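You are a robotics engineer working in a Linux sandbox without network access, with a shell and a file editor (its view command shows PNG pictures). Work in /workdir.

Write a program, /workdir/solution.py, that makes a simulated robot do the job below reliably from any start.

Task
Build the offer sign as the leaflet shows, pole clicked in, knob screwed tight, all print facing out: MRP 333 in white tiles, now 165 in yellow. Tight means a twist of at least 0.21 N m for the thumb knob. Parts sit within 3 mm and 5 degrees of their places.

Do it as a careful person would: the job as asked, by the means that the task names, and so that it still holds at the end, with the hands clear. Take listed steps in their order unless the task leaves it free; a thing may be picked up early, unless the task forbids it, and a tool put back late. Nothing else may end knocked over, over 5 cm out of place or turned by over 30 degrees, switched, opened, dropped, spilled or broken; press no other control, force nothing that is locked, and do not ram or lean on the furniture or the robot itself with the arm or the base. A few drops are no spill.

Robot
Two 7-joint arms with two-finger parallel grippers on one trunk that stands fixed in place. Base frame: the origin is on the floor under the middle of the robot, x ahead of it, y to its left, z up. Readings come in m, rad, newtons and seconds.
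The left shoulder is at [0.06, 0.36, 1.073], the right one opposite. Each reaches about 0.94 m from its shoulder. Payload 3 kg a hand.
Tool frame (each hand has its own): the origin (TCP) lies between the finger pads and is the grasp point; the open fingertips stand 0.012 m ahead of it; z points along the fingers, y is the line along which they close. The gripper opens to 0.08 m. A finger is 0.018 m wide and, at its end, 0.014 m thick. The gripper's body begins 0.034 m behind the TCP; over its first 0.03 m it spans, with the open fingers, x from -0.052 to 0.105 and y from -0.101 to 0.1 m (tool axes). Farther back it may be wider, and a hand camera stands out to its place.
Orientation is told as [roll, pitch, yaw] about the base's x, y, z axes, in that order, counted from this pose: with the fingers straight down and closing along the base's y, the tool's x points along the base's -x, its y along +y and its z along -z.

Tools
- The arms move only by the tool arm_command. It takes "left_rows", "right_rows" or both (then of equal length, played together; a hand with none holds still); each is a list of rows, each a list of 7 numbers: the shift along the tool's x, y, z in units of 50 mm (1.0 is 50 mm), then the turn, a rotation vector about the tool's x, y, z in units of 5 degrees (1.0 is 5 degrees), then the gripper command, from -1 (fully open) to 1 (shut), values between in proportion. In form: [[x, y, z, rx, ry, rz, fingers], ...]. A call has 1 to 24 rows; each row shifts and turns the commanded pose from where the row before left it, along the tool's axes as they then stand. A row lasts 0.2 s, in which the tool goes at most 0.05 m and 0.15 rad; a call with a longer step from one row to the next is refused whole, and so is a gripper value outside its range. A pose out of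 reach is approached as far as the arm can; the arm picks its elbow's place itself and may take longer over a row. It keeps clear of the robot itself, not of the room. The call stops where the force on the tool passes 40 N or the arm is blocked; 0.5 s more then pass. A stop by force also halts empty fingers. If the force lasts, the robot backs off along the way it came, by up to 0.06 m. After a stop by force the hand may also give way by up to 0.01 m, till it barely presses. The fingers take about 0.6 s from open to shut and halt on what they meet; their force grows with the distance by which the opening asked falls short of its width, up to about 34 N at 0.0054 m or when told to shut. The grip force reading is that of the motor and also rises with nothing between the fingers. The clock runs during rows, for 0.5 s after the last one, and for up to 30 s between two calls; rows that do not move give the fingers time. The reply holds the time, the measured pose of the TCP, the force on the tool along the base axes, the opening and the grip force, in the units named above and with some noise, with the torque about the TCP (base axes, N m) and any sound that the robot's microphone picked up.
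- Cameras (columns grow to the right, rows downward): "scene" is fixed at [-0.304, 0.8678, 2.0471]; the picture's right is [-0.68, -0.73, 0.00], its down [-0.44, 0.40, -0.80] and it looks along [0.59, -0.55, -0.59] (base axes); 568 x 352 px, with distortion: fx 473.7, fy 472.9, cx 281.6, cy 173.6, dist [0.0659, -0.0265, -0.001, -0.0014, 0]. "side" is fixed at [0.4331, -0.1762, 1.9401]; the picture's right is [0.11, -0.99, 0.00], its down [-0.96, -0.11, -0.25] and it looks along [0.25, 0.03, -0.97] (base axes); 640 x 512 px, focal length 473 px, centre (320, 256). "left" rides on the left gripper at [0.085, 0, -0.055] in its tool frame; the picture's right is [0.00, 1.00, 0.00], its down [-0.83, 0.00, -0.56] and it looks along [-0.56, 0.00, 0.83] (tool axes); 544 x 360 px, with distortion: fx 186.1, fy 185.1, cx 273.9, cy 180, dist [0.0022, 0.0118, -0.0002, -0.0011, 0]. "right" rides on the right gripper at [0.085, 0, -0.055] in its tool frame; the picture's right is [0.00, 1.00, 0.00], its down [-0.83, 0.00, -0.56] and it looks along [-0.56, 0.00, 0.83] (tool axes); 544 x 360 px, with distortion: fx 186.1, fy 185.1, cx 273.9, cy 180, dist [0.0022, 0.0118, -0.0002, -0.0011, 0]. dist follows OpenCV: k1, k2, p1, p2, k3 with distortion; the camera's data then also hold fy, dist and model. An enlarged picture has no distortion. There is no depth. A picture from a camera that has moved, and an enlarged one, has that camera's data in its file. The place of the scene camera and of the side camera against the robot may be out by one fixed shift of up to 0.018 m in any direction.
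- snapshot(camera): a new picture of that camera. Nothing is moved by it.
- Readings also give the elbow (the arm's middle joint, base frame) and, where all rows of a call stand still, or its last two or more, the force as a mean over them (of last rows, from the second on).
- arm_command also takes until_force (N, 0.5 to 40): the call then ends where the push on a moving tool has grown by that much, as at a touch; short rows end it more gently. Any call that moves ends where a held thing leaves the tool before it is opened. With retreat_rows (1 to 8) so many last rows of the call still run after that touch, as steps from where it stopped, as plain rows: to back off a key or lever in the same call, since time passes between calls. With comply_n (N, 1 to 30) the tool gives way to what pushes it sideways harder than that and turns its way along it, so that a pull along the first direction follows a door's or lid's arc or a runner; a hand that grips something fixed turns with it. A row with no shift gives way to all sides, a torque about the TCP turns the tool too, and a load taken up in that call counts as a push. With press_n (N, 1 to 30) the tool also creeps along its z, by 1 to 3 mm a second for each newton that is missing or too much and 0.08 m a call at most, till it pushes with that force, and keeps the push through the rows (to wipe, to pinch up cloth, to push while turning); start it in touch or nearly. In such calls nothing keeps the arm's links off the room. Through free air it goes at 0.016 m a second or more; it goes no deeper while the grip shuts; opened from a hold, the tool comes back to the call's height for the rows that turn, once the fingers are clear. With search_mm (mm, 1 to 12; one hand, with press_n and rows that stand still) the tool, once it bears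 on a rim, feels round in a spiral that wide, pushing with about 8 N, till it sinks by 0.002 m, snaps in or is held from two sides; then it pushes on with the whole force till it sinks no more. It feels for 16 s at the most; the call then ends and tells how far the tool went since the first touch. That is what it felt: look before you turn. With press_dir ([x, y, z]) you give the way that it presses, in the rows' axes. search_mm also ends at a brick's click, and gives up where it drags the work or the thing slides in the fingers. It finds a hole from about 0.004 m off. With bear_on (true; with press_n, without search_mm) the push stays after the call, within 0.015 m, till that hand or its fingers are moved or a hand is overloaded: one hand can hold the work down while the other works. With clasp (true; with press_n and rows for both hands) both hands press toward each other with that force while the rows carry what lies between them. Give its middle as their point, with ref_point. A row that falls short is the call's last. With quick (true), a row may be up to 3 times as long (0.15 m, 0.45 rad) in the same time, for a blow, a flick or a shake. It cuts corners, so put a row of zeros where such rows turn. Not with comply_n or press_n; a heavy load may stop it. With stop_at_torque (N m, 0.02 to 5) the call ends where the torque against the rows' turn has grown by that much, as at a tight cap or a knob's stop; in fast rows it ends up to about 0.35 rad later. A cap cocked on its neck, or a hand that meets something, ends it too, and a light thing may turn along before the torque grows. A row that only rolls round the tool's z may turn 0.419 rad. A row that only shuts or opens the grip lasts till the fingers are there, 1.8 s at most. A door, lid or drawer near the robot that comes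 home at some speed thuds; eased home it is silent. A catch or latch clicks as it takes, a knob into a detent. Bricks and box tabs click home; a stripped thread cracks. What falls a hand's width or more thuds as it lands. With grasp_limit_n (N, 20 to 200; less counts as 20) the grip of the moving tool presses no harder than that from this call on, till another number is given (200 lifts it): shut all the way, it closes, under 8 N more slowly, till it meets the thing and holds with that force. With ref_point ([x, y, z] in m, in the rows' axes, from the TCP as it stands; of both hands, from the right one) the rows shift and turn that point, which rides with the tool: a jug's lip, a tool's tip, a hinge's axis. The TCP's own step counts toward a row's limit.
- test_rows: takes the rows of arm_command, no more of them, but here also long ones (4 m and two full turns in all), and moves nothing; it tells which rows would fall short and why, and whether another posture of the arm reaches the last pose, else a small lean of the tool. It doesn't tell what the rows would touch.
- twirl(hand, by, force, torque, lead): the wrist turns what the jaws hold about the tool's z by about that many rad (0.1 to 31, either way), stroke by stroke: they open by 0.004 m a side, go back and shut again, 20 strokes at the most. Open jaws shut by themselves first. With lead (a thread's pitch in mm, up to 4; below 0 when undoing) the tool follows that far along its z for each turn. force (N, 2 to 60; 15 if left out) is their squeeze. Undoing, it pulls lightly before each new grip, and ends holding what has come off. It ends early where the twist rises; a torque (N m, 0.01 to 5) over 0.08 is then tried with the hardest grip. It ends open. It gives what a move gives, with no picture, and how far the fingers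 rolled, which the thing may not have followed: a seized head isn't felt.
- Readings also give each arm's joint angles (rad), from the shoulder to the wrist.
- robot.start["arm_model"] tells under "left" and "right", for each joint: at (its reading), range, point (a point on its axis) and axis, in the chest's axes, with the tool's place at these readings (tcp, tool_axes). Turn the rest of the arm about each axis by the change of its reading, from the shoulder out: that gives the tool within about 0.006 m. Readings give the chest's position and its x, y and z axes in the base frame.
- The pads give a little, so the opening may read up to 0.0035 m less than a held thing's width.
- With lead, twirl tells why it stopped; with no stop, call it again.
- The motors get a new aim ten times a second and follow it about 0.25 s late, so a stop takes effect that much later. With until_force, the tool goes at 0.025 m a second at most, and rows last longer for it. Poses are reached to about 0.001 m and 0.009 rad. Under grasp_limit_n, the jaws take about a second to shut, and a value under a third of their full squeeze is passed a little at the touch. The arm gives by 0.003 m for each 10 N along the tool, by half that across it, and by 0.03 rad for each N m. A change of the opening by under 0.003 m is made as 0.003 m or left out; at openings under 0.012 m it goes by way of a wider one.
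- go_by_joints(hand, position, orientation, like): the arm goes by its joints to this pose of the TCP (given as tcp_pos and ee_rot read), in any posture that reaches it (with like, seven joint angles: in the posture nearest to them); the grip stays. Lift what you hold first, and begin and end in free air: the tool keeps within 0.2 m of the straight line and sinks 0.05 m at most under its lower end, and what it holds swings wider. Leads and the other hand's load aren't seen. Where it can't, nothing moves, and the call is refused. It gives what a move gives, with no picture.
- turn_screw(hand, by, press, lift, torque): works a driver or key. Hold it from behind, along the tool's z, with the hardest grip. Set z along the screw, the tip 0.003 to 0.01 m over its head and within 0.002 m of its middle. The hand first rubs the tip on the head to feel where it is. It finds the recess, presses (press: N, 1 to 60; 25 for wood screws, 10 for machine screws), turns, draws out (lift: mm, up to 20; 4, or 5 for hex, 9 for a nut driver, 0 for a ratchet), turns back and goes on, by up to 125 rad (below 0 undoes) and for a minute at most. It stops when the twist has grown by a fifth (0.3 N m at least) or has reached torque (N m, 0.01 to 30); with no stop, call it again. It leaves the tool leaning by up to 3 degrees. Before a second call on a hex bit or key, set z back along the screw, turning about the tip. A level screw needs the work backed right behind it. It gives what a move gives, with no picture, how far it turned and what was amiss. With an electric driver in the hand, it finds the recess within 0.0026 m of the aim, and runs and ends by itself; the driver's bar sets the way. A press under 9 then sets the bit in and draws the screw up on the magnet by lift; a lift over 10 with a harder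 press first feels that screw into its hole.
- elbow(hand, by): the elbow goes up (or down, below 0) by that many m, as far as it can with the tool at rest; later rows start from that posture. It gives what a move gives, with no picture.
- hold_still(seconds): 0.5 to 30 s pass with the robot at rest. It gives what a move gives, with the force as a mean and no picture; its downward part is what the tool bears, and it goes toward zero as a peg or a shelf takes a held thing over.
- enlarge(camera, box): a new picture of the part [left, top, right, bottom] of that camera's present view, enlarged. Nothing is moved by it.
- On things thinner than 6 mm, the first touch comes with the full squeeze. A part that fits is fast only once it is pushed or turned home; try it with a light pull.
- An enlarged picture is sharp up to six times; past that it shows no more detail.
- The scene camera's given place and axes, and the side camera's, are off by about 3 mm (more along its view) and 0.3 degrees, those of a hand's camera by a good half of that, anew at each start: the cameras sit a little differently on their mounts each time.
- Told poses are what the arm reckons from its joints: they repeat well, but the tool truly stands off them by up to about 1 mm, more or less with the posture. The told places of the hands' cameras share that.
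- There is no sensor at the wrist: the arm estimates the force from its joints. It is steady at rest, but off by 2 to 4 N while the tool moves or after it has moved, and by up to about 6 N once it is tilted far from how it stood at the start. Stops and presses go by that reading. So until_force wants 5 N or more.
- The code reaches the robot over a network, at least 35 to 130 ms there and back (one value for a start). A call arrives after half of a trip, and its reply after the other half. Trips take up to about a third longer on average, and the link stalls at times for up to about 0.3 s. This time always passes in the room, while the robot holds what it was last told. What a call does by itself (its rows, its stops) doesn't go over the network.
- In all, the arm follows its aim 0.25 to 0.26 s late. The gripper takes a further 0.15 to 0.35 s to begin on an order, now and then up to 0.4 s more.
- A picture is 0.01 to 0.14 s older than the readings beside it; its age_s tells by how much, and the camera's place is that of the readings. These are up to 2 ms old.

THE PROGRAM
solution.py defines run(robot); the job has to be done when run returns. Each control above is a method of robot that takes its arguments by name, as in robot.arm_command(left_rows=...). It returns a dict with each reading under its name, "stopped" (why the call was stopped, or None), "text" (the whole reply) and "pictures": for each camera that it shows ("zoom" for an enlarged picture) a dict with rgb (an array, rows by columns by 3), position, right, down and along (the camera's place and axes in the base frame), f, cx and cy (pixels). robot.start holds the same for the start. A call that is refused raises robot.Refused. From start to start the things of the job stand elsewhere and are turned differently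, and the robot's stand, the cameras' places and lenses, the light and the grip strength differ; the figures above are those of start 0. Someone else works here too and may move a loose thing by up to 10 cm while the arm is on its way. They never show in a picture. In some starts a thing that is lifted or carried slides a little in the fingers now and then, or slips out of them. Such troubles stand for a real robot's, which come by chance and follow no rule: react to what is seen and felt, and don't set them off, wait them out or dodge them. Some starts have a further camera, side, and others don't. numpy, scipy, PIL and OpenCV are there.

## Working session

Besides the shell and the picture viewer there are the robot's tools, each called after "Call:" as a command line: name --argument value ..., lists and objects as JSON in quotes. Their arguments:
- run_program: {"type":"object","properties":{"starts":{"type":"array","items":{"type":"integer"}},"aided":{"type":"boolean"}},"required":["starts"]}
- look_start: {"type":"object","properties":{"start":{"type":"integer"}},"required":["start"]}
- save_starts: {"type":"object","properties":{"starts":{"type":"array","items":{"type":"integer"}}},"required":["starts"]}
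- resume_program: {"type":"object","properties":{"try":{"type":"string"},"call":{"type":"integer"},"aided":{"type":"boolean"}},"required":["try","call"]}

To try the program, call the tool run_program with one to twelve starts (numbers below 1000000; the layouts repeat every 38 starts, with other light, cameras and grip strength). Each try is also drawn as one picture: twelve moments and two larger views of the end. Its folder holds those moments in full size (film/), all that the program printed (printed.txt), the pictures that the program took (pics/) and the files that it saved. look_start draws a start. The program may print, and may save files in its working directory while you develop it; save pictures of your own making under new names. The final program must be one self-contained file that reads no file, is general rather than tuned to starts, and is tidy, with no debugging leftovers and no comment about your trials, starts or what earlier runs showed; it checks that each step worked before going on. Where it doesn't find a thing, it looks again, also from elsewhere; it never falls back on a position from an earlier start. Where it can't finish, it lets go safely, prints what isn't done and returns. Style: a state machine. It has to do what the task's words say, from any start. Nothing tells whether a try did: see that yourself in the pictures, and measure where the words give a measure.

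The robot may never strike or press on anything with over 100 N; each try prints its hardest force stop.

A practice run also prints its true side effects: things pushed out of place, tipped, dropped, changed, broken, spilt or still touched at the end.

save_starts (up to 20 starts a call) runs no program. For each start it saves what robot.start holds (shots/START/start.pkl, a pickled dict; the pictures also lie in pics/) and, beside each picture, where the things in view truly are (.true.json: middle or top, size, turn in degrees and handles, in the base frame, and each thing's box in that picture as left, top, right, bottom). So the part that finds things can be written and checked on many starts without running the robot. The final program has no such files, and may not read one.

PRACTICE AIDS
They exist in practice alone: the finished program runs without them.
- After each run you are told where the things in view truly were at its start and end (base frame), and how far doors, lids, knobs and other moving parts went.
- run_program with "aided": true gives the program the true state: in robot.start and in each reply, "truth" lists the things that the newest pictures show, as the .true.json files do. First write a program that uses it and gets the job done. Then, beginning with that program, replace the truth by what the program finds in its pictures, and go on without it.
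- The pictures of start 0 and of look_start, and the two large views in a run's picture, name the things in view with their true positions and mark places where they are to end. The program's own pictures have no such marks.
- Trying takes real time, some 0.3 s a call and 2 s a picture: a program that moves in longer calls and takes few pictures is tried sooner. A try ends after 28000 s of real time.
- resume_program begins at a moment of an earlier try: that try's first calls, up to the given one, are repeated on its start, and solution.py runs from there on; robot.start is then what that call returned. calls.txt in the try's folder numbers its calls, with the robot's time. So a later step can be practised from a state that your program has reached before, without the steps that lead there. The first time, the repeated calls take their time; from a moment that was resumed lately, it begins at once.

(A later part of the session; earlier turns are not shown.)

```bash
cd /workdir && cat src/90_job.py
```

```text
# ---------------------------------------------------------------------------
# The job: a state machine.  Each state does one thing and gives the next one.
# ---------------------------------------------------------------------------

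NOW_PRICE, MRP = "165", "333"
SETBACKS_PER_STEP, MOVES_PER_STEP, MOST_DRAGS = 12, 20, 4

Step = namedtuple("Step", "name seat digit")


class Job:
    def __init__(self, robot):
        self.arms = [Arm(robot, "left"), Arm(robot, "right")]
        self.world = world = World(self.arms)
        self.eyes = Eyes(world)
        self.steps = [
            Step("pole clicked into the foot", Seat(world.foot, POLE, at(POLE_IN_FOOT), 36.0), None),
            Step("frame on the pole", Seat(world.pole, FRAME, at(FRAME_ON_POLE), 57.2, tip=SLEEVE_MOUTH), None),
            Step("knob screwed tight", Seat(world.frame, KNOB, at(KNOB_ON_FRAME), 7.6), None),
            *[Step(f"yellow {digit} in the now row", Seat(world.frame, YELLOW_TILE, at(place), SLOT_DEPTH), digit)
              for digit, place in zip(NOW_PRICE, YELLOW_SLOTS)],
            *[Step(f"white {digit} in the MRP row", Seat(world.frame, WHITE_TILE, at(place), SLOT_DEPTH), digit)
              for digit, place in zip(MRP, WHITE_SLOTS)],
            Step("name plate in the frame", Seat(world.frame, PLATE, at(PLATE_SLOT), SLOT_DEPTH), None),
            Step("disc in the frame", Seat(world.frame, DISC, at(DISC_SLOT), SLOT_DEPTH), None)]
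        self.step = self.move = self.pull = self.trying = self.taken_at = self.taken_from = None
        self.foot_placed = self.knob_sought = False
        self.setbacks, self.moves, self.misfits, self.drags = Counter(), Counter(), Counter(), 0

    def run(self):
        state = self.calibrate
        while state:
            try:
                state = state()
            except Setback as setback:
                print(f"Setback: {setback}.")
                state = self.after_setback(state)
        undone = [step.name for step in self.steps if not self.done(step)]
        print("Not done: " + "; ".join(undone) + "." if undone else "The sign is built.")

    def after_setback(self, state):
        if state == self.finish:
            return None
        if state == self.give_up:
            return self.finish
        self.setbacks[self.step] += 1
        return self.give_up if self.setbacks[self.step] > SETBACKS_PER_STEP + 2 else self.recover

    def done(self, step):
        part = self.world.occupant(step.seat)
        return bool(part and part.fast)

    def candidates(self, step):
        """The parts that may go into a step's seat."""
        taken = [other.seat for other in self.steps if other is not step]
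        return [thing for thing in self.world.things
                if thing.shape is step.seat.shape and thing.digit == step.digit and thing.seat not in taken]

    # Getting ready

    def calibrate(self):
        for arm in self.arms:
            for _ in range(4):
                if arm.calibrate():
                    break
                arm.go(nudged(arm.aim, (-0.04, 0.03 * arm.handedness, 0.01)))
        return self.choose

    def choose(self):
        """Decides what comes next."""
        world, self.trying = self.world, None
        if not world.station.known:
            return self.survey
        world.true_up()
        self.step = next((step for step in self.steps if not self.done(step)), None)
        parts = self.candidates(self.step) if self.step else []
        for thing in (world.rack, world.holder, world.foot, world.frame, *parts):
            if not thing.root.sure:
                return partial(self.search, thing.root)
        if any(world.load_of(arm) for arm in self.arms):
            self.replan()
            return self.carry
        if self.step is None:
            return self.inspect
        if world.occupant(self.step.seat):
            return self.secure
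        if not all(self.candidates(step) for step in self.steps):
            return self.read_tiles
        if not self.foot_placed and self.drags < MOST_DRAGS:
            return self.plan_pull
        return self.plan_move

    def plan_move(self):
        """Plans for a fallen part first."""
        world, seat, parts = self.world, self.step.seat, self.candidates(self.step)
        parts = [part for part in parts if part.fallen] or parts
        self.moves[self.step] += 1
        if self.moves[self.step] > MOVES_PER_STEP:
            return self.give_up
        self.move = (next_move(world, parts, seat) or clearing_move(world, parts, seat)
                     or fishing_move(world, parts[0], self.eyes.chance))
        if not self.move:
            parts[0].root.sure = False
            raise Setback(f"no hand can bring the {parts[0].name} to its place")
        return self.approach

    def replan(self):
        """Plans anew for the part in the hand, as it now sits there.  Gives whether it goes to another place."""
        move = self.move
        if move.seat and move.part.shape is self.step.seat.shape:
            self.move = next_move(self.world, [move.part], self.step.seat) or move._replace(seat=None)
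        return not self.move.seat or not near(*(each.seat.goal(each.offset) for each in (move, self.move)), 5 * MM, 5 * DEG)

    def survey(self):
        self.eyes.survey()
        return self.choose

    def search(self, thing):
        world = self.world
        seats = (self.move.seat, self.taken_from) if self.move and thing is self.move.part else ()
        if any(self.eyes.look_in(thing, seat) for seat in seats
               if seat and seat.base is not world.station and not world.occupant(seat)):
            return self.choose
        if self.eyes.hunt(thing):
            thing.sightings += [thing.middle] * thing.fallen
        elif thing.sightings:
            thing.sightings = []
        else:
            print(f"The {thing.name} is nowhere to be seen.")
            return self.give_up
        return self.choose

    def read_tiles(self):
        for slant in (42, 54, 32):
            self.eyes.read_tiles(slant)
            if all(tile.digit for tile in self.world.tiles):
                break
        if not all(self.candidates(step) for step in self.steps):
            self.world.rack.sure = False
            raise Setback("a digit is missing from the rack")
        return self.choose

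    def plan_pull(self):
        """Draws the foot nearer, if the hands could not build the sign where it stands."""
        world, foot = self.world, self.world.foot
        if not self.knob_sought:
            self.knob_sought = True
            self.eyes.hunt(world.knob, 10)
        trials = []
        for pull in foot_pulls(world)[:16]:
            move = Relay(world, foot, [], [world.bare_place(FOOT, nudged(foot.pose, pull))], GRIPS[FOOT]).first_move()
            if move or not pull.any():
                trials.append((self.rehearse(pull), pull, move))
                if trials[-1][0] == 0:
                    break
        if not trials:
            raise Setback("the foot cannot be brought within reach")
        _, self.pull, self.move = min(trials, key=lambda trial: trial[0])
        self.foot_placed = not self.pull.any()
        return self.choose if self.foot_placed else self.approach

    def rehearse(self, pull):
        """How many steps could not be planned once the foot is pulled so far."""
        world, failures = self.world, 0
        with world.supposing():
            world.foot.pose = nudged(world.foot.pose, pull)
            for step in self.steps:
                while not world.occupant(step.seat):
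                    parts = self.candidates(step)
                    move = next_move(world, parts, step.seat, makeshift=False) if parts[0].known else None
                    if move:
                        world.set_in(move.part, move.seat, move.offset)
                    else:
                        failures += parts[0].known
                        world.set_in(parts[0], step.seat, step.seat.offsets[0])
        return failures

    # Moving a part

    def approach(self):
        """Comes over the part and measures it from ever nearer."""
        _, arm, part, each, _, _ = self.move
        self.trying = part.pose @ each.pose
        self.eyes.travel(arm, arm.within_reach(drawn_back(part.pose @ each.pose, 0.06), 0.01))
        arm.set_opening(each.opening)
        self.eyes.observe(arm, part)
        if part.digit and not part.fallen:
            if read_digit(part.shape, part.pose, arm.look_at(part.corners)) not in (part.digit, None):
                part.root.sure = False
                raise Setback(f"the {part.name} bears another digit")
        arm.go(arm.within_reach(drawn_back(part.pose @ each.pose, 0.018), 0.003), stride=0.015)
        self.eyes.observe(arm, part, 0.5)
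        return self.grasp

    def lower_fingers(self, arm, end, feel):
        """Lowers the open fingers to a pose, or to a touch just short of it.  Gives whether they got there."""
        start = drawn_back(end, 0.012 + feel)
        arm.settle(start)
        down = unit((end - start)[:3, 3])
        if not arm.creep(down * (down @ (end - arm.pose)[:3, 3]), 8, stride=0.002 if feel else 0.004):
            return True
        there = distance(arm.pose, end) < 3 * MM + feel / 3
        if not (there and feel):
            arm.creep(-down * (MM if there else 6 * MM))
        return there

    def grasp(self):
        """Lowers the fingers round the part and takes it.  In a narrow gap they try a little to each side."""
        _, arm, part, each, _, _ = self.move
        target = part.pose @ each.pose
        asides = (0, 0.7, -0.7, 0) if each.opening - each.width < 6 * MM else (0,)
        if not any(self.lower_fingers(arm, drawn_back(target @ at((0, aside, 0)), -each.feel), each.feel) for aside in asides):
            part.root.sure = False
            raise Setback(f"the fingers met something over the {part.name}")
        arm.grip = each
        arm.set_opening(0.0)
        if arm.empty() or self.move.seat and not arm.holds():
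            part.root.sure = False
            raise Setback(f"the fingers did not close on the {part.name}")
        if part is self.world.foot:
            return self.drag
        self.taken_at, self.taken_from, part.sightings = arm.pose, part.seat, []
        lift, miss = part.lift, (invert(arm.pose) @ target)[:3, 3]
        part.attach(arm, shift(miss[0], 0, miss[2]) @ invert(each.pose))
        arm.heard_snap = False
        if arm.creep(lift * EZ, 30, stride=0.006):
            raise Setback(f"the {part.name} did not come free")
        return self.carry

    def drag(self):
        """Draws the foot over the table.  It lags behind the fingers, so it is looked for anew."""
        arm, foot = self.move.arm, self.world.foot
        start, self.drags = arm.pose, self.drags + 1
        arm.creep(self.pull + 5 * MM * unit(self.pull), 30, stride=0.006)
        foot.pose = nudged(foot.pose, (arm.pose - start)[:3, 3] * (1, 1, 0))
        arm.set_opening(self.move.grip.opening)
        arm.creep(0.05 * EZ, stride=0.02)
        foot.sure = False
        return self.choose

    def tool_goal(self, height):
        """The pose of the tool that holds the part so far above the end of its seat."""
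        move = self.move
        return raised(move.seat.goal(move.offset), height) @ invert(move.part.offset)

    def carry(self):
        _, arm, part, _, seat, _ = self.move
        if not seat:
            return self.lay_down
        self.trying = self.tool_goal(0.0)
        self.eyes.travel(arm, arm.within_reach(self.tool_goal(seat.entry + 0.015), 0.003))
        if not arm.holds():
            raise Setback(f"the {part.name} has left the fingers")
        return self.align

    def align(self):
        """Measures the seat and the part in the hand, and brings the one right over the other."""
        _, arm, part, each, seat, _ = self.move
        base, views = seat.base, [arm.look_at(part.corners, 0.01)]
        if base is not self.world.station:
            both = [*views, arm.look_at(base.edges_near(seat.mouth, 0.11))]
            self.eyes.require(base, both, self.eyes.sway(base, 0.6))
            if self.eyes.hidden(base, both) or part.shape is not FRAME and (not each.short or self.setbacks[self.step]):
                views += filter(None, [self.eyes.side_view(arm, seat)])
            if part.shape is KNOB:
                self.eyes.centre_on_stud([*views, both[1]])
        before = part.corners
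        self.eyes.observe_load(arm, views)
        if np.abs(part.corners - before).max() > 5 * MM and self.replan():
            return self.carry
        goal = self.tool_goal(seat.entry + 0.004)
        arm.go(goal, stride=0.008)
        arm.settle(goal, carry(part.offset, seat.tip))
        return self.insert

    def height(self):
        """How far the held part is above the end of its seat."""
        move = self.move
        return carry(move.part.pose, move.seat.tip)[2] - carry(move.seat.goal(move.offset), move.seat.tip)[2]

    def insert(self):
        """Lowers the part into its seat.  The frame feels its way on if it lands on the rim."""
        _, arm, part, each, seat, _ = self.move
        short = min(each.short, seat.entry)
        end = KNOB_LOOSE * MM if seat.base is self.world.frame and part.shape is KNOB else short
        beyond = 0.0 if short else 4 * MM
        arm.creep((end - beyond - self.height()) * EZ, 7 if part.shape in (KNOB, *TILES) else 12, stride=0.0025)
        if self.height() > end + 3 * MM and part.shape is FRAME:
            arm.press(9, search_mm=4)
            arm.ease()
        if self.height() > end + 3 * MM:
            raise Setback(f"the {part.name} did not go in")
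        return self.click if seat.base is self.world.foot else self.release

    def click(self):
        """Presses the pole until its catch is heard."""
        arm = self.move.arm
        for extra in (4, 7, 9, 9):
            if not arm.heard_snap:
                arm.press(30)
            if not arm.heard_snap:
                arm.creep(-0.008 * EZ, extra, stride=0.001)
            arm.ease()
        if not arm.heard_snap:
            raise Setback("the pole did not click")
        return self.release

    def release(self):
        _, arm, part, each, seat, offset = self.move
        arm.set_opening(each.width + RELEASE)
        self.world.set_in(part, seat, offset)
        arm.rise()
        return self.secure if seat is self.step.seat else self.choose

    def lay_down(self):
        """Lays the part on a free spot of the table, to be looked for and taken anew."""
        arm = self.move.arm
        self.trying = laying_stand(self.world, arm)
        self.eyes.travel(arm, self.trying)
        self.let_go(arm)
        return self.choose

    def let_go(self, arm):
        """Lowers what the hand holds until it touches, and leaves it there."""
        part = self.world.load_of(arm)
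        if arm.empty() or not arm.creep((TABLE_TOP - arm.pose[2, 3]) * EZ, 7):
            raise Setback(f"the {part.name} could not be set down")
        arm.open_a_little()
        part.lose()
        arm.rise(0.04)

    # Making a part fast

    def secure(self):
        """Chooses how to make the part in the seat fast.  One that keeps sitting badly is put in anew."""
        seat = self.step.seat
        part = self.world.occupant(seat)
        if part.shape is KNOB:
            return self.tighten
        if self.misfits[seat] >= 2:
            self.misfits[seat] = 0
            self.move = next_move(self.world, [part], seat)
            if self.move:
                return self.approach
        return self.press_home if part.shape in TILES or part.shape in CARDS and self.misfits[seat] else self.verify

    def tighten(self):
        """Runs the knob down with a light grip, then tightens it with a firm one."""
        world, seat = self.world, self.step.seat
        knob = world.occupant(seat)
        arm, stand = twirl_stand(self.arms, seat.goal(knob.offset))
        self.eyes.travel(arm, arm.within_reach(raised(stand, 0.03), 0.006))
        arm.set_opening(0.046)
        view = arm.look_at(knob.corners, 0.02)
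        self.eyes.require(world.frame, [view, arm.look_at(world.frame.corners)], self.eyes.sway(world.frame, 0.6))
        knob.offset = raised(seat.offsets[0], KNOB_LOOSE * MM / 2)
        self.eyes.require(knob, [view], freedoms(move=(1, 1, 4)))
        stand = nudged(stand, carry(knob.pose, (0, 0, KNOB_GRASP * MM)) - stand[:3, 3])
        arm.settle(raised(stand, 0.012))
        if arm.creep(stand[:3, 3] - arm.pose[:3, 3], 8):
            raise Setback("the fingers met something over the knob")
        for _ in range(3):
            if arm.twirl(20, 15, 0.3):
                break
        stops_felt = 0
        for _ in range(6):
            stops_felt += arm.twirl(0.8, 60, 0.4)
            if stops_felt == 2:
                break
        arm.set_opening(0.046)
        arm.rise()
        if stops_felt < 2:
            raise Setback("the knob did not come tight")
        return self.verify

    def press_home(self):
        """Pushes a card to the end of its slot with the shut fingertips."""
        arm, stand = pressing_stand(self.world, self.world.occupant(self.step.seat))
        self.eyes.travel(arm, arm.within_reach(raised(stand, 0.028), 0.003))
        arm.set_opening(0.0)
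        arm.go(raised(stand, 0.014), stride=0.008)
        arm.creep(-0.018 * EZ, 12, stride=0.003)
        arm.rise()
        arm.set_opening(0.046)
        return self.verify

    def verify(self):
        """Looks whether the part sits home."""
        seat, eyes = self.step.seat, self.eyes
        part = self.world.occupant(seat)
        part.offset = seat.nearest(part.offset)
        view = eyes.view_of(part)
        eyes.measure(seat.base, [view], eyes.sway(seat.base, 0.5))
        eyes.require(part, [view], freedoms(move=(1.5, 1.5, 3), rotation=(1.5, 1.5, 1)))
        aside, above, angle = seat.misfit(part.offset)
        if aside > 3.5 * MM or above > 2.5 * MM or angle > 4.5 * DEG:
            self.misfits[seat] += 1
            raise Setback(f"the {part.name} does not sit home")
        part.fast = True
        return self.choose

    def inspect(self):
        """Looks from the front whether all is still in the sign."""
        world, eyes = self.world, self.eyes
        sign = world.family(world.frame.root)
        arm = eyes.stand_over(np.vstack([thing.corners for thing in sign[2:]]), 0.24, 50, hidden=sign)
        eyes.observe(arm, world.frame)
        for step in self.steps[3:]:
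            card = world.occupant(step.seat)
            card.fast = eyes.measure(card, [arm.look_at(card.corners, 0.015)], eyes.sway(card))
            if not card.fast:
                raise Setback(f"the {card.name} does not show in the sign")
        return self.finish

    # Setbacks and the end

    def recover(self):
        """Takes stock of the hands and draws them up, clear of the work."""
        world = self.world
        for arm in self.arms:
            arm.read(arm.call("hold_still", seconds=0.5))
            arm.aim, part = arm.pose, world.load_of(arm)
            if part and arm.empty():
                self.write_off(part)
            elif part and not arm.holds():
                self.move = self.move._replace(seat=None)
            elif not part and arm.opening == 0 and not arm.empty():
                arm.open_a_little()
            for _ in range(6):
                if world.room(arm, arm.pose, arm.gap) > 8 * MM or arm.creep(0.012 * EZ, 20, stride=0.006):
                    break
        if self.trying is not None:
            self.move.arm.failures.append(self.trying)
        return self.give_up if self.setbacks[self.step] > SETBACKS_PER_STEP else self.choose

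    def write_off(self, part):
        """A part that has left the fingers is taken to lie below them, a little way back."""
        back = (self.taken_at - part.base.pose)[:3, 3]
        x, y, _ = part.middle + unit(back) * min(np.linalg.norm(back), 0.06)
        part.lose()
        top = relief(self.world.bodies(part), list(product(x + np.arange(-0.04, 0.05, 0.01), y + np.arange(-0.04, 0.05, 0.01))))
        part.pose, self.trying = shift(x, y, top.max()) @ ways_to_rest(part.shape)[0], self.taken_at

    def give_up(self):
        """Sets down what a hand still holds, if it can on a free spot."""
        for arm in filter(self.world.load_of, self.arms):
            with suppress(Setback):
                self.eyes.travel(arm, laying_stand(self.world, arm))
            self.let_go(arm)
        return self.finish

    def finish(self):
        """Takes the hands clear of the work."""
        for arm in self.arms:
            try:
                self.eyes.park(arm)
            except Setback:
                arm.creep(0.06 * EZ, 20, stride=0.01)


def run(robot):
    Job(robot).run()
```

```bash
cd /workdir && cat src/65_grips.py src/67_plans.py
```

```text
# ---------------------------------------------------------------------------
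# Grips: the usual ones, and makeshifts for parts that have fallen.
# ---------------------------------------------------------------------------

MAKESHIFT = 2.5
KNOB_GRASP, KNOB_LOOSE = 21.0, 6.0
ALL_ROUND = range(-180, 180, 15)

# pose: the tool in the part's axes.  short: how far above the end of a slot the part has to be let go.
# feel: how far past the pose the fingertips feel for what the part lies on.
Grip = namedtuple("Grip", "pose width opening cost short feel")


def grip(point, spin, lean, width, opening, cost=0.0, back=0.0, roll=0.0, short=0.0, feel=0.0):
    """With no spin or roll the fingers close along the part's x, and the camera and the lean are to its front."""
    pose = at(point) @ turn(EY, roll * DEG) @ turn(EZ, spin * DEG) @ turn(EX, lean * DEG)
    pose = pose @ turn(EZ, math.pi / 2) @ DOWN @ at((0, 0, -back))
    return Grip(pose, width * MM, opening * MM, cost, short * MM, feel * MM)


def tip_depth(lean):
    """How many mm the fingertips reach below the TCP when the fingers lean by so many degrees."""
    sine, cosine = abs(math.sin(lean * DEG)), math.cos(lean * DEG)
    return max(5.5 * sine + 12 * cosine, 8.9 * sine + 9.3 * cosine)


def edge_grips(width, height, opening):
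    """A tile in a row is held by the upper ends of its sides, so that the fingers clear its neighbours."""
    return [grip((0, 2.5 - 12 * math.sin(lean * DEG), height - 8 + tip_depth(lean)), 0, lean, width - 1, opening,
                 (abs(lean - 28) - lean) / 100, short=9) for lean in (28, 21, 35, 42, 49)]


def face_grips(point, cost=0.0, back=0.0, leans=range(-45, 46, 9), short=0.0):
    """A card is pinched by its faces, with the TCP drawn back from the point along the fingers."""
    return [grip(point, spin, way * lean, 3.5, 16, cost, back, short=short)
            for spin, way in ((90, 1), (270, -1)) for lean in leans]


def knob_grips():
    """Round its head: from above, from the side of the boss, or with the very tips of the fingers."""
    above = [((0, 0, KNOB_GRASP), lean, 0, 0.0) for lean in (0, 10, 20, 27, 34, 40)]
    aside = [((0, 0, 17), lean, 2.5, 0.2) for lean in (40, 50)]
    below = [((0, 0, 11), lean, 2.5, 0.2) for lean in (130, 140)]
    tips = [((0, 0, 17), lean, 8, 0.8) for lean in (30, 35, 40, 45, 52, 59)]
    return [grip(point, 0, side * lean, 27.2, 46, cost, back)
            for point, lean, back, cost in above + aside + below + tips for side in {1, -1}]


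def tip_grips(x, z, roll, width, thickness=3.8, cost=0.0):
    """A part that lies flat is taken across its width with the fingertips."""
    grips = []
    for face, tilt, (spin, way) in product((1, -1), (0, 20, -20, 31, -31, 38, -38, 46, -46), ((0, 1), (180, -1))):
        point = (x, face * (thickness / 2 - 1.6 - tip_depth(tilt)), z)
        grips.append(grip(point, spin, way * face * (90 - tilt), width - 1, min(width + 9, 79.5), MAKESHIFT + cost,
                          roll=roll, short=9 * (thickness < 5), feel=3))
    return grips


def card_makeshifts(width, height):
    """Across a card that lies flat, and by the faces at any corner or side of one that stands or leans."""
    grips = []
    for span, length, roll in ((width, height, 0), (height, width, 90)):
        for inset, cost in ((length / 2, 0.0), (11, 0.1), (1.5, 0.5)) if span < 72 else ():
            for along in {length / 2 - inset, inset - length / 2}:
                grips += tip_grips(*((along, height / 2) if roll else (0, height / 2 + along)), roll, span, cost=cost)
    for x, z in set(product((-1, 0, 1), repeat=2)) - {(0, 0)}:
        leans = [lean for lean in ALL_ROUND if abs(wrapped(lean * DEG - math.atan2(x, z))) < 62 * DEG]
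        grips += face_grips((x * (width / 2 - 3), 0, height / 2 + z * (height / 2 - 3)), MAKESHIFT, leans=leans, short=9)
    return grips


GRIPS = {
    FOOT: [grip((0, 0, 40), spin, lean, 25.5, 50) for spin in (0, 90, 270) for lean in range(-30, 31, 10)],
    POLE: [grip((0, 0, 158), 0, lean, 16, 40) for lean in range(-40, 41, 10)],
    FRAME: [grip((0, 0, 110), 180, lean, 23.7, 46) for lean in (-17, -9, 0, 10, 20)]
           + [grip((0, 0, 110), 0, lean, 23.7, 46, 0.6) for lean in (17, 9, 0, -10, -20)]
           + [grip((0, -6.8, 112), spin, lean, 37.3, 56, 0.8) for spin in (90, 270) for lean in range(-27, 28, 9)],
    KNOB: knob_grips(),
    YELLOW_TILE: edge_grips(40, 61, 42.7) + face_grips((0, 0, 58), 0.5),
    WHITE_TILE: edge_grips(30, 43, 38) + face_grips((0, 0, 42), 0.5),
    PLATE: [each for x in (0, 12, -12, 25, -25, -38) for each in face_grips((x, 0, 42), abs(x) / 100)],
    DISC: face_grips((0, 0, 55), back=16),
}
MAKESHIFTS = {
    POLE: [each for z, cost in ((125, 0.0), (158, 0.1), (85, 0.1), (50, 0.3)) for each in tip_grips(0, z, 0, 17, 16, cost)],
    FRAME: [grip(point, spin, lean, width, width + 18, MAKESHIFT + cost) for spin in (0, 180) for lean in ALL_ROUND
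            for point, width, cost in (((0, 0, 110), 23.7, 0.0), ((0, 3, 85), 23.7, 0.0), ((-105.5, -63, 26), 2.9, 1.0),
                                       ((-105.5, -4, 40), 2.9, 1.0), ((105.5, -4, 40), 2.9, 1.0))],
    KNOB: [grip((0, 0, 17), 0, lean, 27.2, 42, MAKESHIFT, back) for lean in ALL_ROUND for back in (1, 8)],
    YELLOW_TILE: card_makeshifts(40, 61),
    WHITE_TILE: card_makeshifts(30, 43),
    PLATE: card_makeshifts(110, 45),
    DISC: [each for roll in (0, 22, -22, 44, -44) for each in tip_grips(0, 55, roll, 72, cost=abs(roll) / 100)]
          + face_grips((0, 0, 55), MAKESHIFT, 27, range(-135, 136, 15), 9) + face_grips((0, 0, 4), MAKESHIFT, 0, range(120, 241, 15)),
}


# ---------------------------------------------------------------------------
# Plans: which arm moves a part with which grip, and where it stops on the way.
# ---------------------------------------------------------------------------

MOST_LEAN, MOST_CHECKS = 61 * DEG, 2500

# offset: the part's end pose in the axes of the seat's base.  With no seat the part is just laid on the table.
Move = namedtuple("Move", "cost arm part grip seat offset")


def strain(arm, poses, rise, least_spare=10 * MM, most_cant=0.12):
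    """How hard it is for the arm to stand at each pose and to rise from it; infinite where it cannot."""
    lean, cant, twist = np.arccos(np.clip(-poses[..., 2, 2], -1, 1)), abs(poses[..., 2, 1]), abs(arm.twist(poses))
    spare = np.minimum(arm.spare_reach(poses), arm.spare_reach(shift(z=rise) @ poses))
    cost = 12 * np.maximum(0.04 - spare, 0) + np.maximum(twist - TWIST_RANGE + 0.3, 0) + 0.02 * twist + 0.3 * lean + cant
    for failed in arm.failures:
        there = np.linalg.norm(poses[..., :3, 3] - failed[:3, 3], axis=-1) < 0.02
        cost = cost + 0.6 * (there & (np.sum(poses[..., :3, :3] * failed[:3, :3], axis=(-1, -2)) > 1 + 2 * math.cos(8 * DEG)))
    return np.where((lean < MOST_LEAN) & (cant < most_cant) & (spare > least_spare) & (twist < TWIST_RANGE), cost, np.inf)


def clear_of_table(world, poses):
    """A quick test for many poses: whether the hand stays above the table or in front of it."""
    local = invert(world.station.pose) @ poses
    back, height = (local[..., axis, :3] @ HAND.corners.T + local[..., axis, 3:] for axis in (1, 2))
    return ((height > 0) | (back < TABLE_FRONT * MM)).all(axis=-1)


def roomy(world, arm, pose, opening, *but):
    """Whether the hand has room at this pose, and on its way there from above."""
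    return all(world.room(arm, drawn_back(pose, length), opening, *but) > 0.4 * MM for length in (0, 0.012, 0.025))


class Relay:
    """The ways to bring a part into one of the goals, at once or from stop to stop.

    Its tables hold the cost of taking the part and of putting it down, by place, arm, grip and spin.
    Place 0 is where the part is.  Whether the hand has room is checked only along the cheapest way."""

    def __init__(self, world, part, stops, goals, grips):
        self.world, self.part, self.seats = world, part, [None, *stops, *goals]
        self.ends = np.array([seat in goals for seat in self.seats])
        holder = part.base if part.base in world.arms else None
        self.grips = [holder.grip._replace(pose=invert(part.offset), cost=0.0), *grips] if holder else grips
        self.spins = np.array(spins_of(part.shape))
        self.places = np.array([part.pose, *(seat.goal(seat.offsets[0]) for seat in self.seats[1:])])
        self.tools = self.places[:, None, None] @ self.spins @ np.array([each.pose for each in self.grips])[:, None]
        put = np.stack([strain(arm, self.tools, goals[0].entry + 0.012) for arm in world.arms], axis=1)
        take = put.copy()
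        take[0] = [strain(arm, self.tools[0], part.lift, 4 * MM, 0.6) for arm in world.arms]
        take += 1 + np.array([each.cost for each in self.grips])[:, None]
        put[0] = take[self.ends] = np.inf
        for place, tools in enumerate(self.tools):
            sunk = ~clear_of_table(world, tools)
            take[place][:, sunk] = put[place][:, sunk] = np.inf
        self.tables, self.checked = {"take": take, "put": put}, set()
        if holder:
            in_hand = (0, world.arms.index(holder), 0, 0)
            take[0], take[in_hand] = np.inf, 0.0
            self.checked.add(("take", in_hand))

    def cheapest(self):
        """The cost of the cheapest way, and its entries in the tables."""
        take, put = self.tables["take"], self.tables["put"]
        takes, puts = take.min(axis=3), put.min(axis=3)
        ahead, before = np.where(self.ends, 0.0, np.inf), None
        while not np.array_equal(ahead, before):
            onward = puts + ahead[:, None, None]
            totals = takes + onward.min(axis=0)
            ahead, before = np.minimum(ahead, totals.min(axis=(1, 2))), ahead
        place, entries = 0, []
        while 0 < ahead[place] < np.inf:
            hand = np.unravel_index(totals[place].argmin(), totals[place].shape)
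            entries.append(("take", (place, *hand, take[place][hand].argmin())))
            place = onward[(slice(None), *hand)].argmin()
            entries.append(("put", (place, *hand, put[place][hand].argmin())))
        return ahead[0], entries

    def has_room(self, kind, index):
        place, arm, number, spin = index
        each = self.grips[number]
        short = min(each.short, self.seats[place].entry) if kind == "put" else 0.0
        tool = drawn_back(raised(self.tools[place, number, spin], short), each.feel / 2 * (place == 0))
        with self.world.supposing():
            self.part.attach(None, raised(self.places[place], short))
            return roomy(self.world, self.world.arms[arm], tool, each.opening if kind == "take" else each.width + RELEASE)

    def first_move(self):
        for _ in range(MOST_CHECKS):
            cost, entries = self.cheapest()
            if not entries:
                break
            unchecked = [entry for entry in (entries[0], *entries[:0:-1]) if entry not in self.checked]
            if not unchecked:
                (_, arm, number, taken), (place, _, _, put) = entries[0][1], entries[1][1]
                each, seat = self.grips[number], self.seats[place]
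                return Move(cost, self.world.arms[arm], self.part, each._replace(pose=self.spins[taken] @ each.pose),
                            seat, seat.offsets[0] @ self.spins[put] @ invert(self.spins[taken]))
            kind, index = unchecked[0]
            self.checked.add((kind, index))
            if not self.has_room(kind, index):
                self.tables[kind][index] = np.inf
        return None


def store_stops(world, part):
    """The free places in the holders in which a part can wait to be taken anew."""
    shape, stands = part.shape, [((0, 0, 0), 0)]
    base, places = {WHITE_TILE: (world.rack, RACK_WHITE + RACK_YELLOW), YELLOW_TILE: (world.rack, RACK_YELLOW),
                    PLATE: (world.holder, [HOLDER_PLATE]), DISC: (world.holder, [HOLDER_DISC, HOLDER_PLATE]),
                    POLE: (world.holder, [HOLDER_POLE])}.get(shape, (None, []))
    if shape is PLATE:
        stands += [((55, 0, 22.5), 90), ((-55, 0, 22.5), -90)]
    seats = [Seat(base, shape, at(place) @ turn(EZ, spin) @ turn(EY, roll * DEG) @ invert(at(tip)),
                  SOCKET_DEPTH if shape is POLE else SLOT_DEPTH, tip)
             for place, (tip, roll), spin in product(places, stands, (0, math.pi) if shape in CARDS else (0,))]
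    return [seat for seat in seats if world.clear_for(part, seat.goal(seat.offsets[0]), base)]


def free_spots(world, part):
    """The freest spots of the table: one for each arm, and one for both."""
    others = world.bodies(part, world.station)
    spots = world.table_spots(np.arange(-0.3, 0.9, 0.04), (-0.055, -0.015, 0.025))
    gaps = np.array([clearance([(KNOB, shift(*spot))], others, part.shape.size + 0.05) for spot in spots])
    spans = [np.linalg.norm(spots - arm.shoulder, axis=1) for arm in world.arms]
    return spots[list({np.argmax(gaps - 0.25 * span) for span in (*spans, np.maximum(*spans) * 2)})]


def table_stops(world, part):
    """Ways to lay a part down on the table."""
    poses = [shift(*spot) @ rest for spot in free_spots(world, part) for rest in ways_to_rest(part.shape)]
    return [world.bare_place(part.shape, pose) for pose in poses if world.clear_for(part, raised(pose, 6 * MM))]


def next_move(world, parts, seat, makeshift=True):
    """The move that brings one of the parts into the seat, or to a stop on the way there, or None."""
    usual = GRIPS[seat.shape]
    stages = [(usual, []), (usual, [table_stops if seat.shape is KNOB else store_stops])]
    if makeshift:
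        stages.append((usual + MAKESHIFTS[seat.shape], [store_stops, table_stops]))
    for grips, kinds in stages:
        moves = [Relay(world, part, [stop for kind in kinds for stop in kind(world, part)], [seat], grips).first_move()
                 for part in parts]
        if any(moves):
            return min(filter(None, moves), key=lambda move: move.cost)
    return None


def clearing_move(world, parts, seat):
    """A move that sets the frame, the disc or the plate aside, if it keeps the hands from the parts; or None."""
    loose = [thing for thing in (world.frame, world.disc, world.plate) if thing not in parts and thing.root is not world.foot]
    for group in [*combinations(loose, 1), *combinations(loose, 2)]:
        with world.supposing():
            for thing in group:
                thing.attach(None, None)
            in_the_way = next_move(world, parts, seat)
        for thing in group if in_the_way else ():
            stops = table_stops(world, thing)
            move = stops and Relay(world, thing, [], stops, GRIPS[thing.shape] + MAKESHIFTS[thing.shape]).first_move()
            if move:
                return move
    return None


def rough_grips(part, chance):
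    """Random tool poses whose pads have all of the part between them in one of its directions, give or take a turn.

    Also gives the openings that they need, and how poor their hold is."""
    shape = part.shape
    low, high = shape.corners.min(axis=0), shape.corners.max(axis=0)
    body = chance.uniform(low, high, (600, 3))
    body = np.vstack([body[shape.depth(np.eye(4), body) < 0], shape.points[thinned(np.arange(len(shape.points)), 300)]])
    angles = np.c_[chance.choice(ALL_ROUND, 4000) + chance.normal(0, 3, 4000), chance.uniform(-1, 1, (4000, 2)) * (32, 52)]
    tools = np.tile(DOWN, (4000, 1, 1))
    tools[:, :3, :3] = Rotation.from_euler("ZXY", angles, degrees=True).as_matrix() @ DOWN[:3, :3]
    axes = part.pose[:3, :3].T @ tools[:, :3, :3]
    points = chance.choice(shape.points, 4000) - (axes @ chance.uniform((-5, 0, -2), (5, 0, 8), (4000, 3))[..., None])[..., 0] * MM
    local = (body - points[:, None]) @ axes
    between = (abs(local[..., 0]) < 7.5 * MM) & (abs(local[..., 2] - 2 * MM) < 7.5 * MM)
    nearest = abs(axes[..., 1]).argmax(axis=1)
    (first, last), (start, end) = ((values.min(axis=1, where=between, initial=1), values.max(axis=1, where=between, initial=-1))
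                                   for values in (local[..., 1], body.T[nearest]))
    tools[:, :3, 3] = carry(part.pose, points + axes[..., 1] * (first + last)[:, None] / 2)
    skews, openings = np.arccos(abs(axes[..., 1]).max(axis=1)), last - first + chance.uniform(4, 12, 4000) * MM
    good = (skews < 35 * DEG) & (end - start > 0.85 * (high - low)[nearest]) & (openings < FULL_OPENING)
    return tools[good], openings[good], skews[good] + len(body) / 100 / between[good].sum(axis=1)


def fishing_move(world, part, chance):
    """A move that gets hold of a part anyhow, so that it can be laid down in the open; or None."""
    tools, openings, costs = (np.concatenate(column) for column in zip(*(rough_grips(part, chance) for _ in range(12))))
    fingers = finger_shape(0).points[finger_shape(0).points[:, 2] > -0.03]
    fingers = fingers[thinned(np.arange(len(fingers)), 120)]
    points = (fingers + np.sign(fingers * EY) * openings[:, None, None] / 2) @ np.swapaxes(tools[:, :3, :3], 1, 2)
    points += tools[:, None, :3, 3]
    gaps = np.min([shape.depth(place, points).min(axis=1) for shape, place in world.bodies()
                   if shape.nearest(place, [part.middle], 0.2) < part.shape.size + 0.06], axis=0)
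    costs += np.where((gaps > 0) & clear_of_table(world, tools), np.maximum(1 - gaps / (3 * MM), 0), np.inf)
    costs = costs + [strain(arm, tools, part.lift, 4 * MM, 0.6) for arm in world.arms]
    for side, number in zip(*np.unravel_index(np.argsort(costs, axis=None)[:MOST_CHECKS], costs.shape)):
        arm, tool, opening = world.arms[side], tools[number], openings[number]
        if costs[side, number] < np.inf and roomy(world, arm, tool, opening) and all(
                world.room(arm, tool, gap, part) > 0 for gap in np.arange(opening - 0.012, 0, -0.012)):
            each = Grip(invert(part.pose) @ tool, opening - 4 * MM, opening, MAKESHIFT, 0.0, 2 * MM)
            return Move(costs[side, number], arm, part, each, None, None)
    return None


def laying_stand(world, arm):
    """The arm's pose with its load just above a free spot of the table, and as flat as may be."""
    part, stands = world.load_of(arm), []
    for spot, yaw, lean in product(free_spots(world, part), ALL_ROUND, range(-45, 46, 15)):
        pose = turn(EZ, yaw * DEG) @ turn(EY, lean * DEG) @ DOWN
        corners = carry(pose @ part.offset, part.shape.corners)
        pose = nudged(pose, spot + 0.022 * EZ - np.append(corners.mean(axis=0)[:2], corners[:, 2].min()))
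        stands.append((strain(arm, pose, 0.02) + 12 * np.ptp(corners[:, 2]) + arm.length(arm.pose, pose), pose))
    for cost, pose in sorted(stands, key=lambda stand: stand[0]):
        if cost < math.inf and world.room(arm, raised(pose, -0.012), min(arm.gap + RELEASE, FULL_OPENING)) > 3 * MM:
            return pose
    raise NoWay(f"there is no room to lay the {part.name} down")


def twirl_stand(arms, knob):
    """The arm that best turns a knob whose seat is at this pose, and its upright pose for that."""
    pose = shift(*knob[:3, 3]) @ at((0, 0, KNOB_LOOSE + KNOB_GRASP)) @ DOWN
    arm = max(arms, key=lambda arm: arm.spare_reach(pose))
    return arm, nudged(pose, rotation=-arm.twist(pose) * EZ)


def pressing_stand(world, card):
    """An arm, and its pose with the shut fingertips on the top of a card."""
    top, stands = carry(card.pose, (0, 0, card.shape.corners[:, 2].max())), []
    for arm, each in product(world.arms, GRIPS[card.shape]):
        pose = card.pose @ each.pose
        tips = carry(pose, finger_shape(0).corners)
        pose = nudged(pose, top - tips[tips[:, 2] < tips[:, 2].min() + 0.3 * MM].mean(axis=0))
        stands.append((strain(arm, pose, 0.02, 4 * MM) + distance(arm.pose, pose) + angle_between(arm.pose, pose), arm, pose))
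    for cost, arm, pose in sorted(stands, key=lambda stand: stand[0]):
        if cost < math.inf and roomy(world, arm, pose, 0.0, card):
            return arm, pose
    raise NoWay(f"no hand can press the {card.name} home")


def foot_pulls(world):
    """The free level shifts of the foot after which a hand can turn the knob, the best first."""
    foot, pulls = world.foot, []
    others = world.bodies(world.station, *world.family(foot))
    for pull in product(np.arange(0, -0.13, -0.008), (0, 0.02, -0.02), [0.0]):
        way = [(FOOT, nudged(foot.pose, np.array(pull) * share)) for share in (0.25, 0.5, 0.75, 1)]
        end, length = way[-1][1], float(np.linalg.norm(pull))
        overhang = max(TABLE_FRONT * MM - carry(invert(world.station.pose) @ end, FOOT.corners)[:, 1].min(), 0)
        if not length or overhang < 0.02 and clearance(way, others, 0.01) > 0.007:
            knob = end @ at(POLE_IN_FOOT) @ at(FRAME_ON_POLE) @ at(KNOB_ON_FRAME)
            bother = 13 * length + 0.2 * bool(length) + 4 * abs(pull[1]) + 30 * overhang
            pulls.append((float(strain(*twirl_stand(world.arms, knob), 0.006)) + bother, pull))
    return [np.array(pull) for cost, pull in sorted(pulls) if cost < math.inf]
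```

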